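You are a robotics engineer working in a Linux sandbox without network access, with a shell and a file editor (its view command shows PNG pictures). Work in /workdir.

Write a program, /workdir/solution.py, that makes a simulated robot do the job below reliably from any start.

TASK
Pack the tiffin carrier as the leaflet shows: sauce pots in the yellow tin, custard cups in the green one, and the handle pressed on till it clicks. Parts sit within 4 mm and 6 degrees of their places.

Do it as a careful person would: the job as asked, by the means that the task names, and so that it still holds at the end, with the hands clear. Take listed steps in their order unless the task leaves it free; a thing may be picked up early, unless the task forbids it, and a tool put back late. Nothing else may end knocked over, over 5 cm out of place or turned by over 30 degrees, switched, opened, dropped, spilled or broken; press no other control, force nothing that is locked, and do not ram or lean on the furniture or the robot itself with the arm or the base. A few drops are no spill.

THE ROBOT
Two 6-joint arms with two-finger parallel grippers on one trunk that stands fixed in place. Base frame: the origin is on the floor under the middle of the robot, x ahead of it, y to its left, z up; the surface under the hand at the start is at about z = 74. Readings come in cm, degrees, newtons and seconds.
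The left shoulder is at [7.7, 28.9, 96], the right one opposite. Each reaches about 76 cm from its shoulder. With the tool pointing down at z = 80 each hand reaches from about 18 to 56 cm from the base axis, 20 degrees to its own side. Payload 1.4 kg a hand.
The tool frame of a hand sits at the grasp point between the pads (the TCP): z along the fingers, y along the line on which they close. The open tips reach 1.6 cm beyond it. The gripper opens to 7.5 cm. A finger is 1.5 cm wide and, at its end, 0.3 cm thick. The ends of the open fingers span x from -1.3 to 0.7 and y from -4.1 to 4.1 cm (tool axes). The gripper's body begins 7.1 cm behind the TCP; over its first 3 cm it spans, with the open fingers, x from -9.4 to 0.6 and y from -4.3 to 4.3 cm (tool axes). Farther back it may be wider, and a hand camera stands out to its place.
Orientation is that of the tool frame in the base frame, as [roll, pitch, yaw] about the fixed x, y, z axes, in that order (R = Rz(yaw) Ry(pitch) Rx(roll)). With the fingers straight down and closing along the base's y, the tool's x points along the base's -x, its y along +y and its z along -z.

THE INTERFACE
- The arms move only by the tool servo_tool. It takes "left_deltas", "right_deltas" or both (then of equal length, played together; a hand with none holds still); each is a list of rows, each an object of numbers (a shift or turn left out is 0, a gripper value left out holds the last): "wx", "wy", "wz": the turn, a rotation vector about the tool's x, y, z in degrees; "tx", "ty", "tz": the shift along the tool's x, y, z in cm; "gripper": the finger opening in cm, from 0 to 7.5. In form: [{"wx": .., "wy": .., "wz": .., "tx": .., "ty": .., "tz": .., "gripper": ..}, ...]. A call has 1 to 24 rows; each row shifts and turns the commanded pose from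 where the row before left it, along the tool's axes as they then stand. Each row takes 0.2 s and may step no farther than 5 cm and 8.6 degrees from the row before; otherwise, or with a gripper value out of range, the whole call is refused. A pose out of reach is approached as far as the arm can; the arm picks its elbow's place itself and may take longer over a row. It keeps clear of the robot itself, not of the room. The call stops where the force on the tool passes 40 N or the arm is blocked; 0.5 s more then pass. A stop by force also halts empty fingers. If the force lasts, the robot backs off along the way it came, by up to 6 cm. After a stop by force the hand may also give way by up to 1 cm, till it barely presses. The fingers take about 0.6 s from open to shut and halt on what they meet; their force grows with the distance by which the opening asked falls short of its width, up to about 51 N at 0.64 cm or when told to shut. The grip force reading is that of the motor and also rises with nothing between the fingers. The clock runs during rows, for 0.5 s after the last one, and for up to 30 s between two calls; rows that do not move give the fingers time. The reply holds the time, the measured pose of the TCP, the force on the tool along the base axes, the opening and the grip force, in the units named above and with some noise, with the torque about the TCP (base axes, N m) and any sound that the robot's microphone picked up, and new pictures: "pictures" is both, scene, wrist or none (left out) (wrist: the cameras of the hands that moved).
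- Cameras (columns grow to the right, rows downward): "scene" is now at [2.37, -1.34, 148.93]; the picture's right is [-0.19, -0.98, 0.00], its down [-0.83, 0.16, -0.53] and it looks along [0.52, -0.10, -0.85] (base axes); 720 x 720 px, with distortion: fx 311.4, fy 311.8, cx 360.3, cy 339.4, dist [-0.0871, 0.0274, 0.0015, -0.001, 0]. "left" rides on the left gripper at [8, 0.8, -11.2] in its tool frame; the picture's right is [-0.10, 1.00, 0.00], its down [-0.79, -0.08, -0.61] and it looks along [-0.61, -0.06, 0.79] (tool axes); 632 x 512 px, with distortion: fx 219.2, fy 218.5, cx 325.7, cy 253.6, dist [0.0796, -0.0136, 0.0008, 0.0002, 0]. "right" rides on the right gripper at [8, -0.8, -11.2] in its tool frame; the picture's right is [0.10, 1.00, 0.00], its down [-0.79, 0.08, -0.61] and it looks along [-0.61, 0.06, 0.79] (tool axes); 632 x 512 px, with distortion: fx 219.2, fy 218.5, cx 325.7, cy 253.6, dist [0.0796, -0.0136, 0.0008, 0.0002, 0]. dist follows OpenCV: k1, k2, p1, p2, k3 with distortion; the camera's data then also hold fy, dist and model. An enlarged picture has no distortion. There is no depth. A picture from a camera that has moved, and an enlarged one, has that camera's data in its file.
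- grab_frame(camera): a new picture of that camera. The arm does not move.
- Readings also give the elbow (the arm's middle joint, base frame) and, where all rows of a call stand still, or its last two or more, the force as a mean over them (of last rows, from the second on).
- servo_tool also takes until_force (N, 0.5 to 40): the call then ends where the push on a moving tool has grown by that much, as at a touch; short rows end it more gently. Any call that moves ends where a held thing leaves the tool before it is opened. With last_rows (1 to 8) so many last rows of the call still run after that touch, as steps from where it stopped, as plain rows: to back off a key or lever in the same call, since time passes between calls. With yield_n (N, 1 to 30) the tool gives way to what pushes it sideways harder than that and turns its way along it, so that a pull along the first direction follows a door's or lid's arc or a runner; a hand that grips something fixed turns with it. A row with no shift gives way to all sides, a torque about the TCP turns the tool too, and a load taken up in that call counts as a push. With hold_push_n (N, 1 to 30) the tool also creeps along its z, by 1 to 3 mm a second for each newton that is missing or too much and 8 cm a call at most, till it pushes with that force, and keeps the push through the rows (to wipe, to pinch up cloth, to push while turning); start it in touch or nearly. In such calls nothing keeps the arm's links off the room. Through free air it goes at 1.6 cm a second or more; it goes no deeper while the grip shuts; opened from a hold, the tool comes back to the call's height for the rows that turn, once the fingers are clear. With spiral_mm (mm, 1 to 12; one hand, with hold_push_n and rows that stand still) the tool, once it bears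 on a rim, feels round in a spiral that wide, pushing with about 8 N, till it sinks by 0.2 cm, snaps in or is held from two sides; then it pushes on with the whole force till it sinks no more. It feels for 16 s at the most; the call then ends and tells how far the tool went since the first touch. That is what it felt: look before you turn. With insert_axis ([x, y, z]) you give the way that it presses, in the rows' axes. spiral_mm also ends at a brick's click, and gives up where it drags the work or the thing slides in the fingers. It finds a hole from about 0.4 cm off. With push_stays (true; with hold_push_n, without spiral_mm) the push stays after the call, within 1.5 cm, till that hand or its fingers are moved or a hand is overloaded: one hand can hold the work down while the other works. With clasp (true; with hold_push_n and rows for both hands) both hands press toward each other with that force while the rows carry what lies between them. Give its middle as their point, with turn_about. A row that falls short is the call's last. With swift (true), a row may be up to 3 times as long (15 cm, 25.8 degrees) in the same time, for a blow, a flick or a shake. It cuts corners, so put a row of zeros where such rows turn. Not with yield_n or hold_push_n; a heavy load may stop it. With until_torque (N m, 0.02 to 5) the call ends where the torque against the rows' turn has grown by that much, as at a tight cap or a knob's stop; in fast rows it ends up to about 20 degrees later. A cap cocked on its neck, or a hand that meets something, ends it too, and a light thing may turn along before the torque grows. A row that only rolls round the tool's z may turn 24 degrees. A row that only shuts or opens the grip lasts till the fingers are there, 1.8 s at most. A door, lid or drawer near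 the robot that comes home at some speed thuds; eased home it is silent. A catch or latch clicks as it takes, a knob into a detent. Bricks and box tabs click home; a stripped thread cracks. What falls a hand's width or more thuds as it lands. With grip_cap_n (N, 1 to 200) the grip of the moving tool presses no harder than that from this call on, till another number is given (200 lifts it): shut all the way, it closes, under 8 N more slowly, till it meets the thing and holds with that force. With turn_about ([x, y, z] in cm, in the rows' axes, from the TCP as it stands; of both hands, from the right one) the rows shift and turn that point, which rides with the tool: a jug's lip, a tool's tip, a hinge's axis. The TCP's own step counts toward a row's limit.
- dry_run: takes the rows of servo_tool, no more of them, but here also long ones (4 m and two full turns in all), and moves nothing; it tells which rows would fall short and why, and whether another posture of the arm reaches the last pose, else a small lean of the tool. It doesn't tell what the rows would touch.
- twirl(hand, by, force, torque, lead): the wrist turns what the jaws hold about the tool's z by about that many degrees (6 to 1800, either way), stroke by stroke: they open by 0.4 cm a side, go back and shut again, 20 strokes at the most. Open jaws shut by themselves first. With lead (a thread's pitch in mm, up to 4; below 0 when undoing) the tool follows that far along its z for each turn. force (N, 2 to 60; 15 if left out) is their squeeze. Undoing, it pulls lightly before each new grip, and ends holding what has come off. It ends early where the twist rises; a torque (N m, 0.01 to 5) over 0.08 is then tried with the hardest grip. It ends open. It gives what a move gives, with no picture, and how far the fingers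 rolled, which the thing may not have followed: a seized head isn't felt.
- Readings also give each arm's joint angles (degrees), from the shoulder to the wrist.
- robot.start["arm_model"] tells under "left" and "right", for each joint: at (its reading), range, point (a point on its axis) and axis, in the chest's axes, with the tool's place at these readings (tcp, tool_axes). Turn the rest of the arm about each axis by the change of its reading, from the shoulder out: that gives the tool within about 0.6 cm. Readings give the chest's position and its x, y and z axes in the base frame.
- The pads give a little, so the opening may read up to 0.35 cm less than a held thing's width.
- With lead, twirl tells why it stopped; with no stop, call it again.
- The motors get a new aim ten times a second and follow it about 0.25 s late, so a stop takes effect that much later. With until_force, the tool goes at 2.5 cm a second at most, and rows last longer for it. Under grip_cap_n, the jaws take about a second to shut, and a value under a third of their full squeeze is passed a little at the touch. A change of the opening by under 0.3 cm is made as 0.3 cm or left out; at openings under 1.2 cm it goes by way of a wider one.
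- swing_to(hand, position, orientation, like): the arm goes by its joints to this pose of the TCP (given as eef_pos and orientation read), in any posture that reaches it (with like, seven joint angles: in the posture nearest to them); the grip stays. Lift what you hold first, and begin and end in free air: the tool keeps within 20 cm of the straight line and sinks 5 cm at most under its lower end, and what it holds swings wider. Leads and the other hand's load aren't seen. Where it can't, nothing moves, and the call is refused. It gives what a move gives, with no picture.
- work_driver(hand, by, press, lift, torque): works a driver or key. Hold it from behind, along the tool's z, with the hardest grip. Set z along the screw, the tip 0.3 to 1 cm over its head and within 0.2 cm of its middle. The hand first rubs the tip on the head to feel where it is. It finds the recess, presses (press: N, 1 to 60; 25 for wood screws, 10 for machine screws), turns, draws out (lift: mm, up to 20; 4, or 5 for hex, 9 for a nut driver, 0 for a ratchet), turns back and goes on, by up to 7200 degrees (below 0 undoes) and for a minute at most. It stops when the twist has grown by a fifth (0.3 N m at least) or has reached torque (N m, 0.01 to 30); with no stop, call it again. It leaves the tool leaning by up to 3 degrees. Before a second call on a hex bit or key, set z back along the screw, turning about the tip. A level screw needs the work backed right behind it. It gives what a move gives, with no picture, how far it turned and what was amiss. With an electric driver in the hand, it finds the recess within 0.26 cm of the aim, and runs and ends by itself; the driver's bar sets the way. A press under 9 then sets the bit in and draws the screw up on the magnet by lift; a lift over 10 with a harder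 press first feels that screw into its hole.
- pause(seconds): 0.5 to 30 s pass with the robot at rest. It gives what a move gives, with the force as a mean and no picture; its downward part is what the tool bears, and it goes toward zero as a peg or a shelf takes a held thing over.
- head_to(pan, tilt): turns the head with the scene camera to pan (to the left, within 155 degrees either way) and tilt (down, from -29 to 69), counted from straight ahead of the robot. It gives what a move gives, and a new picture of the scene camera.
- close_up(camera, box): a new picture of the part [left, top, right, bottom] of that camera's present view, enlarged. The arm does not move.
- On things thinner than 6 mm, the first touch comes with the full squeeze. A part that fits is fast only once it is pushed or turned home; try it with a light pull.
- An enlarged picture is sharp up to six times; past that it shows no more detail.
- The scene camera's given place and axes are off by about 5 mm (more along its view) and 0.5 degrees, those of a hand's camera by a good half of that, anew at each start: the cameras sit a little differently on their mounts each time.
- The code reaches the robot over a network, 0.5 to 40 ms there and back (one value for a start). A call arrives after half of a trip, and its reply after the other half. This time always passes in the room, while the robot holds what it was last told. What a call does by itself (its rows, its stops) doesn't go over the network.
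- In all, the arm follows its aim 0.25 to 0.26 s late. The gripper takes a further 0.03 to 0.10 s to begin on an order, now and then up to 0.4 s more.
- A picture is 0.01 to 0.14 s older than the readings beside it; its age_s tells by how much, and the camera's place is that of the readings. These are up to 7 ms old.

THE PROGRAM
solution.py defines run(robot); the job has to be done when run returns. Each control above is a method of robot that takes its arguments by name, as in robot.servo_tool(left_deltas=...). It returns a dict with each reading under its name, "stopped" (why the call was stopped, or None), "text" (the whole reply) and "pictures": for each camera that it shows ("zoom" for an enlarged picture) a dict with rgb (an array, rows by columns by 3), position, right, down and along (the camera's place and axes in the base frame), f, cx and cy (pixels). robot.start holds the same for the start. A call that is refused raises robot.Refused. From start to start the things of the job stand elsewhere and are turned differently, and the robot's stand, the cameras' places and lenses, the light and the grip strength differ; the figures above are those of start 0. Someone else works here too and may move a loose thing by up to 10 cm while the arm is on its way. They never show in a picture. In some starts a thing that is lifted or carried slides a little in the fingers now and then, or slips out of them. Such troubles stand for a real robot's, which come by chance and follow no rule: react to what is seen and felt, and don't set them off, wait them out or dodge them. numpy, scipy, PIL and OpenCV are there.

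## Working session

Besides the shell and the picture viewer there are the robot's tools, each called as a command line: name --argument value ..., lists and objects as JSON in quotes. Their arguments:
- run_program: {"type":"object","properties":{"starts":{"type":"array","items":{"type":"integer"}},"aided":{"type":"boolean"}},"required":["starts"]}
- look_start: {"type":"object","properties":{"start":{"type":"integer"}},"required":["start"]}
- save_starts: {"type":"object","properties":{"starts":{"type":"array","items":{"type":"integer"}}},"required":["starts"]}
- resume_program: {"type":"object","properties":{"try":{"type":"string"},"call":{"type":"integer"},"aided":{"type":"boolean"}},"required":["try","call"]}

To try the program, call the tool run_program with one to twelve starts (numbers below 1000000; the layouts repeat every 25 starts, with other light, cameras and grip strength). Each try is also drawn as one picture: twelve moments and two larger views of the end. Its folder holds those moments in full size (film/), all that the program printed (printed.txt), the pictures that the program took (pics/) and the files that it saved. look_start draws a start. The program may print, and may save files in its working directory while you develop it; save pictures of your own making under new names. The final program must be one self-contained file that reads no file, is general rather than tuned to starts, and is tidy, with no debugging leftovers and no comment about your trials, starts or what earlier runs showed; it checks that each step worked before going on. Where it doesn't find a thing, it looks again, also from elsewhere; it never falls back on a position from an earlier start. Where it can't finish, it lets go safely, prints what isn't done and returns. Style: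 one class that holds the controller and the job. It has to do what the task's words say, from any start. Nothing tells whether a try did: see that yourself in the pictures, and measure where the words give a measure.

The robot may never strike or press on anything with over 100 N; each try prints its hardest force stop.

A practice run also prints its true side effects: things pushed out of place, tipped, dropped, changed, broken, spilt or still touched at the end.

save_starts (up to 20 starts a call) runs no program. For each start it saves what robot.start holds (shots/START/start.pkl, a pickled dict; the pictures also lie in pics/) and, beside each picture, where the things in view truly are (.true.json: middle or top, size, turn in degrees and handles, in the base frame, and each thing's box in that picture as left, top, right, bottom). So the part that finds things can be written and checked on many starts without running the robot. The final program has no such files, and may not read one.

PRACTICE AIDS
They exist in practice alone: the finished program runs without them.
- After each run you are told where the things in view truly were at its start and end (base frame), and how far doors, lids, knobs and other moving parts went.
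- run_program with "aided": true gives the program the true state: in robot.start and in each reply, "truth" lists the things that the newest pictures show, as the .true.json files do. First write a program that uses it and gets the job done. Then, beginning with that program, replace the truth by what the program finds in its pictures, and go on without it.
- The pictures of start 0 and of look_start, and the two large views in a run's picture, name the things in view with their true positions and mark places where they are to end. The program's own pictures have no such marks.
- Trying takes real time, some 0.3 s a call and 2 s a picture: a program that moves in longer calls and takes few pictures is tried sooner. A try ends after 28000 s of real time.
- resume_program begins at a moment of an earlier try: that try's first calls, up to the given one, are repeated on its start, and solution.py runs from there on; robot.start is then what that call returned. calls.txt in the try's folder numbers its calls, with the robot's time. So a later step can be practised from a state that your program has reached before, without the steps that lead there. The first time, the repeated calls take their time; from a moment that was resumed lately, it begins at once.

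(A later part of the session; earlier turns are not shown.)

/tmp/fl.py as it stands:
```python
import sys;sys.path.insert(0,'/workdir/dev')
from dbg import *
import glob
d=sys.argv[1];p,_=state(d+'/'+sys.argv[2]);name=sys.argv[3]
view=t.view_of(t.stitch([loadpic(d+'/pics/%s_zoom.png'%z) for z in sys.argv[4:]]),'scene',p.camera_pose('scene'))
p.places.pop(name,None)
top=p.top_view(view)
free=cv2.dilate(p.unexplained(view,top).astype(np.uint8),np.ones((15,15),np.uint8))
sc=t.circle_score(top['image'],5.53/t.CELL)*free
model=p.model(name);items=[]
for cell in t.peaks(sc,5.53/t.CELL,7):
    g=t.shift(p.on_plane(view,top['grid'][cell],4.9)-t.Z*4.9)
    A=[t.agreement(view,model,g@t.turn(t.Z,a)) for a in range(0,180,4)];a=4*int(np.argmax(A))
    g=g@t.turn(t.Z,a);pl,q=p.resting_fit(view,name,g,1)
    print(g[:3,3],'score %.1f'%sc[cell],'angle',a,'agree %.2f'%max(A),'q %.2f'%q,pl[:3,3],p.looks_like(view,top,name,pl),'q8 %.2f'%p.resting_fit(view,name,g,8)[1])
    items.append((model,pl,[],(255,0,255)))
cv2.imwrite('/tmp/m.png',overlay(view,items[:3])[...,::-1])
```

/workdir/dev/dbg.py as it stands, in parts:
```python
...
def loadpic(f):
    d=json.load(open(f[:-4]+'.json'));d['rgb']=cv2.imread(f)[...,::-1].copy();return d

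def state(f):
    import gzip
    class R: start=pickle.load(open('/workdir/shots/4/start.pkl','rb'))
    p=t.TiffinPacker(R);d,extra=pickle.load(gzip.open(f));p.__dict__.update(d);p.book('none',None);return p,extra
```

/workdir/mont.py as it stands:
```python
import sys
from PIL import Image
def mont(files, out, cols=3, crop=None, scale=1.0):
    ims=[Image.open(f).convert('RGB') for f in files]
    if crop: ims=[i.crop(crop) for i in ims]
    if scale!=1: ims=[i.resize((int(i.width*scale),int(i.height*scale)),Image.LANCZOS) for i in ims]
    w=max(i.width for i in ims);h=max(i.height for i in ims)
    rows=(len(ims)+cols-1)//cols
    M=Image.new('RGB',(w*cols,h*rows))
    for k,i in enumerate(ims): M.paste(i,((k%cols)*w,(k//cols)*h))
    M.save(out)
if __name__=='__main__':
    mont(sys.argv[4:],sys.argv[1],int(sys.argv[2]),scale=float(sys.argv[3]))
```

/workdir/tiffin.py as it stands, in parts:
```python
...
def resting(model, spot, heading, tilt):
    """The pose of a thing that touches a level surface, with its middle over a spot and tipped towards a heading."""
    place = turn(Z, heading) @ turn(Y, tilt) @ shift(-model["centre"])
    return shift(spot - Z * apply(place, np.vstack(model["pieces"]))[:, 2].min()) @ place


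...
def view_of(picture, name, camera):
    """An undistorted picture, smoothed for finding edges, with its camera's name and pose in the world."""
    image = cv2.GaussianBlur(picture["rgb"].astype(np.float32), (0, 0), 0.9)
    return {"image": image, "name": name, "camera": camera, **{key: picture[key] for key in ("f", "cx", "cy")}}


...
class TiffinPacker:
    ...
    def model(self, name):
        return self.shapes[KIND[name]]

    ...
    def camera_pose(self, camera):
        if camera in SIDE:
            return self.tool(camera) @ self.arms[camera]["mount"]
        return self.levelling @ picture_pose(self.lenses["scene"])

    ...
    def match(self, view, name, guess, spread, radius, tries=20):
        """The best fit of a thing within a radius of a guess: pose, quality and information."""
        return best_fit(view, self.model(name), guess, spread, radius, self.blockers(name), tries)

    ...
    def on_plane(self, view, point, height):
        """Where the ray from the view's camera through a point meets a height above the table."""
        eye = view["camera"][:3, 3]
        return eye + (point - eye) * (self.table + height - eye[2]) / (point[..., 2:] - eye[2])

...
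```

View /tmp/m.png

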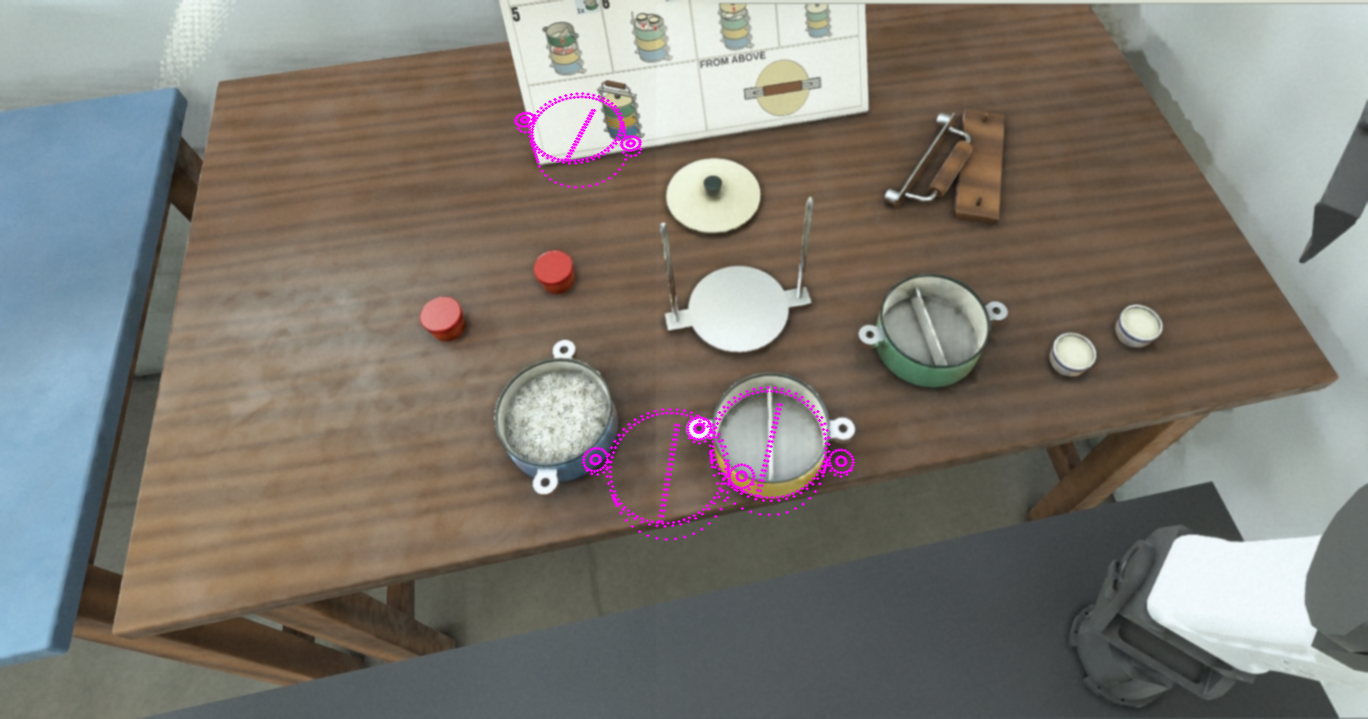

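```bash
cd /workdir && for f in runs/0{25,26,27,28,29,35,38,41,42}_start*/log.txt; do grep "SURVEY missing \['" $f | awk -v f=$f '{print f,$1,$5,$6,$7,$8}' | cut -c6-80 | head -3; done
```

```text
025_start6/log.txt 535 ['frame'] table 73.94 handle
025_start6/log.txt 563 ['frame'] table 73.94 handle
025_start6/log.txt 591 ['frame'] table 73.94 handle
025_start8/log.txt 11 ['second pot'] table 74.32
025_start8/log.txt 36 ['second pot'] table 74.32
025_start9/log.txt 12 ['second pot'] table 73.44
025_start9/log.txt 37 ['second pot'] table 73.44
025_start9/log.txt 80 ['second pot'] table 73.44
026_start10/log.txt 5 ['peg board'] table 74.00
026_start10/log.txt 11 ['peg board'] table 73.24
026_start10/log.txt 37 ['peg board'] table 73.24
026_start9/log.txt 12 ['second pot'] table 73.49
026_start9/log.txt 38 ['second pot'] table 73.49
026_start9/log.txt 70 ['second pot'] table 73.49
027_start31/log.txt 12 ['second pot'] table 73.53
027_start31/log.txt 40 ['second pot'] table 73.53
027_start31/log.txt 82 ['second pot'] table 73.53
027_start4/log.txt 224 ['first pot'] table 73.93
027_start4/log.txt 307 ['second pot'] table 73.93
027_start4/log.txt 341 ['second pot'] table 73.93
028_start28/log.txt 37 ['first cup'] table 74.55
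028_start28/log.txt 92 ['first cup'] table 74.55
028_start28/log.txt 141 ['first cup'] table 74.55
029_start54/log.txt 9 ['peg board'] table 74.00
029_start54/log.txt 19 ['peg board'] table 73.88
029_start54/log.txt 46 ['peg board'] table 73.88
029_start56/log.txt 573 ['handle'] table 73.57 frame
038_start61/log.txt 10 ['blue tin'] table 74.00
041_start87/log.txt 18 ['first pot', 'second pot']
042_start104/log.txt 10 ['yellow tin'] table 74.00
042_start104/log.txt 20 ['yellow tin'] table 74.08
042_start104/log.txt 47 ['yellow tin'] table 74.08
```

```bash
cd /workdir && ./ctx 041_start87 0 50 | grep  "SMALL\|SURVEY\|PLAN" | cut -c1-160;  ./ctx 038_start61 0 50 | grep  "SMALL\|SURVEY\|PLAN" | cut -c1-160; python3 /tmp/fl.py runs/038_start61 $(basename $(ls runs/038_start61/s0*.pkz | head -1)) "blue tin" 005 006; ls runs/041_start87/pics | grep png | sed -n 5,22p | tr '\n' ' '
```

```text
 16 10s SMALL#1 first cup [35.1 -21.5 75.3] lean 0 best q by stance [0.79, 0.49, 0.47] true ([35.5, -21.0, 75.3], 0)
 17 10s SMALL#2 second cup [51.4 -19.1 75.3] lean 0 best q by stance [0.87, 0, 0] true ([51.9, -18.7, 75.3], 0)
 18 10s SURVEY missing ['first pot', 'second pot'] table 74.00 frame [-0.5 -0.5 0. ] 1; handle [-0.2 -0.3 -0.1] 0
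 25 10s SMALL#10 first pot [56. 14.5 74.9] lean 0 best q by stance [0.83, 0, 0] true ([56.5, 14.5, 75.4], 0)
 26 10s SMALL#11 second pot [63.5 34. 74.9] lean 0 best q by stance [0.79, 0.44, 0.29] true ([64.2, 34.1, 75.4], 0)
 27 10s SMALL#12 first cup [51.7 -18.8 74.7] lean 0 best q by stance [0.87, 0, 0] true ([51.9, -18.7, 75.3], 0)
 28 10s SMALL#13 second cup [35.2 -21.2 74.7] lean 0 best q by stance [0.82, 0, 0] true ([35.5, -21.0, 75.3], 0)
 29 10s SURVEY missing [] table 73.41 frame [-0.3 -0.1 -0.5] 1; handle [-0. -0. -0.7] 1
 30 10s PLAN frame right grasp [6.8 0.4 14.2] lean 16 direct [42.5 -5.4 73.4] yaw 124 cost 0.3 0.1s
 6 10s SMALL#1 first pot [25.8 40.5 75.5] lean 0 best q by stance [0.86, 0, 0] true ([25.9, 39.7, 75.4], 0)
 7 10s SMALL#2 second pot [42. 42.5 75.5] lean 0 best q by stance [0.85, 0, 0] true ([41.8, 41.7, 75.4], 0)
 8 10s SMALL#3 first cup [29.2 -43.5 75.3] lean 0 best q by stance [0.78, 0.5, 0.51] true ([29.2, -43.0, 75.3], 0)
 9 10s SMALL#4 second cup [49. -41.8 75.3] lean 0 best q by stance [0.77, 0.56, 0.5] true ([48.7, -41.2, 75.3], 0)
 10 10s SURVEY missing ['blue tin'] table 74.00 frame [0.3 0.1 0.1] 0; handle [-0.5 0.1 1.3] -0
 16 10s SMALL#11 first pot [25.4 39.6 76.5] lean 0 best q by stance [0.86, 0, 0] true ([25.9, 39.7, 75.4], 0)
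 17 10s SMALL#12 second pot [41.3 41.5 76.5] lean 1 best q by stance [0.8, 0.41, 0.35] true ([41.8, 41.7, 75.4], 0)
 18 10s SMALL#13 first cup [28.9 -43.2 76.4] lean 0 best q by stance [0.8, 0, 0] true ([29.2, -43.0, 75.3], 0)
 19 10s SMALL#14 second cup [48.4 -41.5 76.4] lean 0 best q by stance [0.8, 0.55, 0.47] true ([48.7, -41.2, 75.3], 0)
 20 10s SURVEY missing [] table 75.10 frame [-0.3 -0.1 1.2] 0; handle [-0.6 -0.2 1.5] -0
 21 10s PLAN frame right grasp [6.8 0.4 14.2] lean 16 direct [36.9 -0.1 75.1] yaw 134 cost 0.0 0.1s
[36.38 23.52 75.1 ] score 25.2 angle 4 agree 0.60 q 0.75 [36.5  23.61 75.1 ] True q8 0.76
[69.01 15.4  75.1 ] score 15.8 angle 168 agree 0.24 q 0.25 [69.23 15.92 75.1 ] True q8 0.29
[59.2  17.78 75.1 ] score 14.8 angle 28 agree 0.20 q 0.27 [58.1 17.6 75.1] False q8 0.28
[42.54 -5.05 75.1 ] score 13.5 angle 4 agree 0.15 q 0.17 [42.5  -5.11 75.1 ] False q8 0.19
[69.57  9.66 75.1 ] score 13.3 angle 44 agree 0.20 q 0.32 [69.52  8.93 75.1 ] True q8 0.32
[69.71 -7.57 75.1 ] score 13.1 angle 120 agree 0.15 q 0.20 [68.63 -6.39 75.1 ] False q8 0.24
[31.62 -8.55 75.1 ] score 13.1 angle 88 agree 0.13 q 0.17 [31.67 -8.6  75.1 ] False q8 0.17
005_zoom.png 006_zoom.png 007_zoom.png 008_zoom.png 009_zoom.png 010_zoom.png 011_zoom.png 012_zoom.png 013_zoom.png 015_zoom.png 016_zoom.png 017_zoom.png 018_zoom.png 019_zoom.png 020_zoom.png 022_zoom.png 023_zoom.png 024_zoom.png 
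```

```bash
cd /workdir && python3 mont.py /tmp/m.png 5 0.42 $(ls runs/041_start87/pics/*zoom.png | head -20); head -30 runs/041_start87/calls.txt | tr '\n' ';'
```

```text
1 1.2 s head_to;2 5.7 s servo_tool;3 10.1 s servo_tool;4 10.1 s close_up;5 10.1 s close_up;6 11.2 s close_up;7 11.8 s close_up;8 12.5 s close_up;9 13.1 s close_up;10 13.8 s close_up;11 14.4 s close_up;12 15.1 s close_up;13 15.7 s close_up;14 16.4 s close_up;15 17.0 s close_up;16 17.6 s close_up;17 19.3 s close_up;18 20.3 s close_up;19 20.7 s close_up;20 20.8 s close_up;21 20.9 s close_up;22 20.9 s close_up;23 21.0 s close_up;24 21.0 s close_up;25 22.1 s close_up;26 22.3 s close_up;27 22.9 s close_up;28 23.1 s close_up;29 24.0 s close_up;30 24.6 s close_up;
```

View /tmp/m.png

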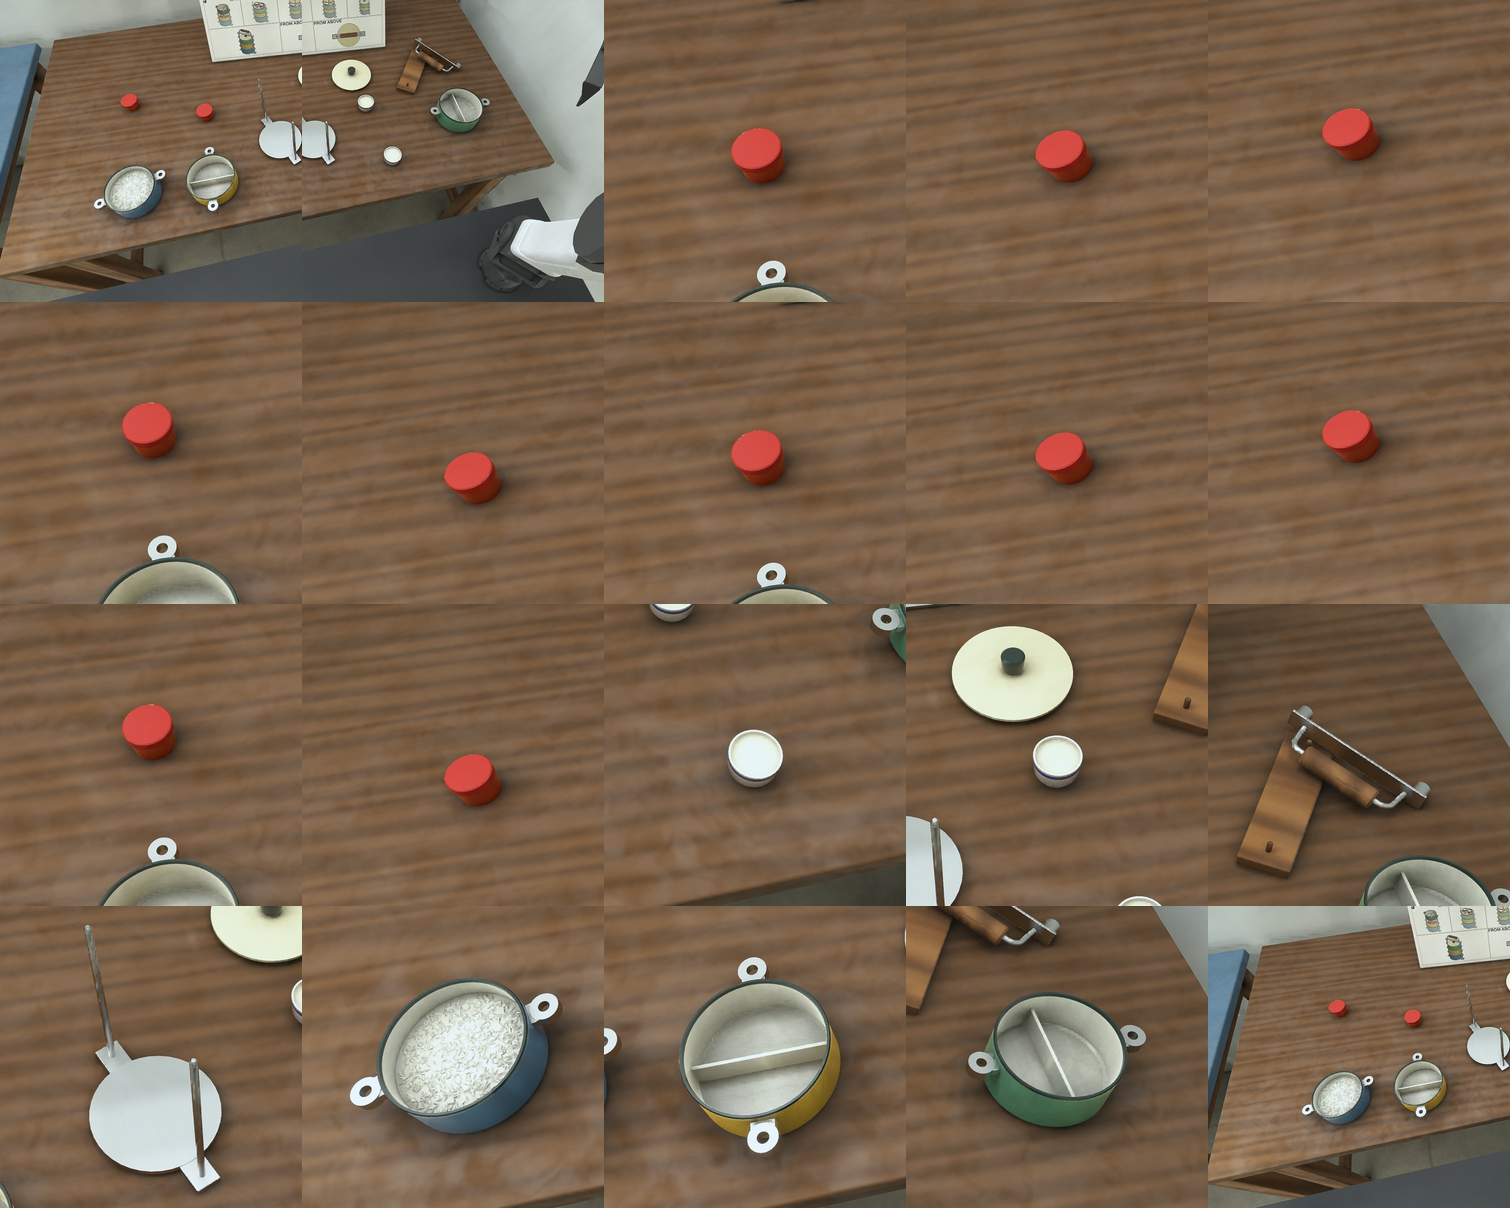

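```bash
cd /workdir && cat > /tmp/fs.py <<'E'
import sys;sys.path.insert(0,'/workdir/dev')
from dbg import *
import glob
d='runs/041_start87';p,_=state(sorted(glob.glob(d+'/s0*.pkz'))[0])
print(p.levelling.round(4),p.table,p.places['first pot'][:3,3])
lev,tab=p.levelling,p.table
for z in ('007','008'):
  for L,T in ((np.eye(4),74.),(lev,tab)):
    p.levelling,p.table=L,T
    near=t.view_of(loadpic(d+'/pics/%s_zoom.png'%z),'scene',p.camera_pose('scene'))
    ray=near['camera'][:3,:3]@np.array([(359.5-near['cx'])/near['f'],(359.5-near['cy'])/near['f'],1])
    spot=p.on_plane(near,near['camera'][:3,3]+ray,1.5)-1.5*t.Z
    for n in('first pot','second pot'): p.places.pop(n,None)
    g=t.resting(p.model('first pot'),spot,0,0)
    o=p.match(near,'first pot',g,[1,1,.05,1,1,10],1.0,8)
    print(z,T,spot,o[1],o[0][:3,3])
E
python3 /tmp/fs.py; grep -n "fit#" runs/041_start87/log.txt | head -12 | cut -c1-150
```

```text
[[ 1.    0.    0.   -0.14]
 [ 0.    1.   -0.01  0.87]
 [-0.    0.01  1.    0.01]
 [ 0.    0.    0.    1.  ]] 73.41476518793712 [55.98 14.5  73.41]
007 74.0 [56.33 14.34 74.  ] 0.5757575757575758 [55.59 13.94 74.  ]
007 73.41476518793712 [56.72 14.9  73.41] 0.826530612244898 [55.98 14.5  73.41]
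008 74.0 [63.95 34.13 74.  ] 0.5392156862745098 [62.96 33.25 74.  ]
008 73.41476518793712 [64.5  34.91 73.41] 0.7941176470588235 [63.54 34.03 73.41]
3: 18    10s   fit#3 scene handle q0.77 d [-0.07 -0.06 -0.02  0.2  -1.6   1.42]  [-0.1 -0.3 -0.2] 0
4: 18    10s   fit#4 scene handle q0.58 d [ 0.   -0.17  0.04  2.79 -1.78  3.09]  [-0.1 -0.4 -0.1] 2
5: 18    10s   fit#5 scene handle q0.76 d [-0.06 -0.06 -0.03  9.61  5.58  2.66]  [-0.1 -0.3 -0.2] 0
7: 19    10s   fit#6 scene frame q0.77 d [ 0.27 -0.04 -0.52 -0.13 -0.07  0.11]  [-0.3 -0.5 -0.5] 1
8: 20    10s   fit#7 scene blue tin q0.93 d [ 0.34  0.31 -0.75 -0.33 -0.04 -0.16]  [-0.5 -0.6 -0.5] -0
9: 21    10s   fit#8 scene yellow tin q0.94 d [ 0.27  0.1  -0.63 -0.33 -0.05 -0.07]  [-0.5 -0.6 -0.4] 1
10: 22    10s   fit#9 scene green tin q0.95 d [ 0.13 -0.19 -0.28 -0.32 -0.04 -0.21]  [-0.1 -0.5 -0. ] 1
15: 29    10s   fit#14 scene handle q0.73 d [-0.22  0.06  0.16  0.23 -0.93  0.92]  [ 0.3 -0.3 -1.1] 1
16: 29    10s   fit#15 scene handle q0.53 d [-0.11 -0.11  0.12  2.19  0.91  0.95]  [ 0.4 -0.4 -1.1] 0
17: 29    10s   fit#16 scene handle q0.72 d [-0.21  0.05  0.15  9.54  6.33  2.27]  [ 0.3 -0.3 -1.1] 1
19: 30    10s   fit#17 scene frame q0.79 d [-0.03 -0.02 -0.    0.08 -0.02 -0.  ]  [-0.3 -0.1 -0.5] 1
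22: 34    30s   fit#18 hand green tin q0.95 d [ 0.42  0.12  0.56  0.11 -0.71 -1.09] 
```

```bash
cd /workdir; ls; wc -l src/*.py tiffin.py solution.py; cat build.sh; cat solution.py
```

```text
__pycache__
build.sh
ctx
dev
lg
mont.py
pics
runs
shots
sm
solution.py
src
src_bak025
src_bak026
src_bak029
src_bak034
src_bak038
start0
tiffin.py
   149 src/1_geometry.py
   224 src/2_shapes.py
   215 src/3_matching.py
   309 src/4_motion.py
   336 src/5_seeing.py
   191 src/6_planning.py
   400 src/7_job.py
  1824 tiffin.py
     2 solution.py
  3650 total
#!/bin/sh
cd /workdir; cat src/[0-9]*.py > tiffin.py
import sys; sys.path.insert(0,'/workdir/dev')
from spy import *
```

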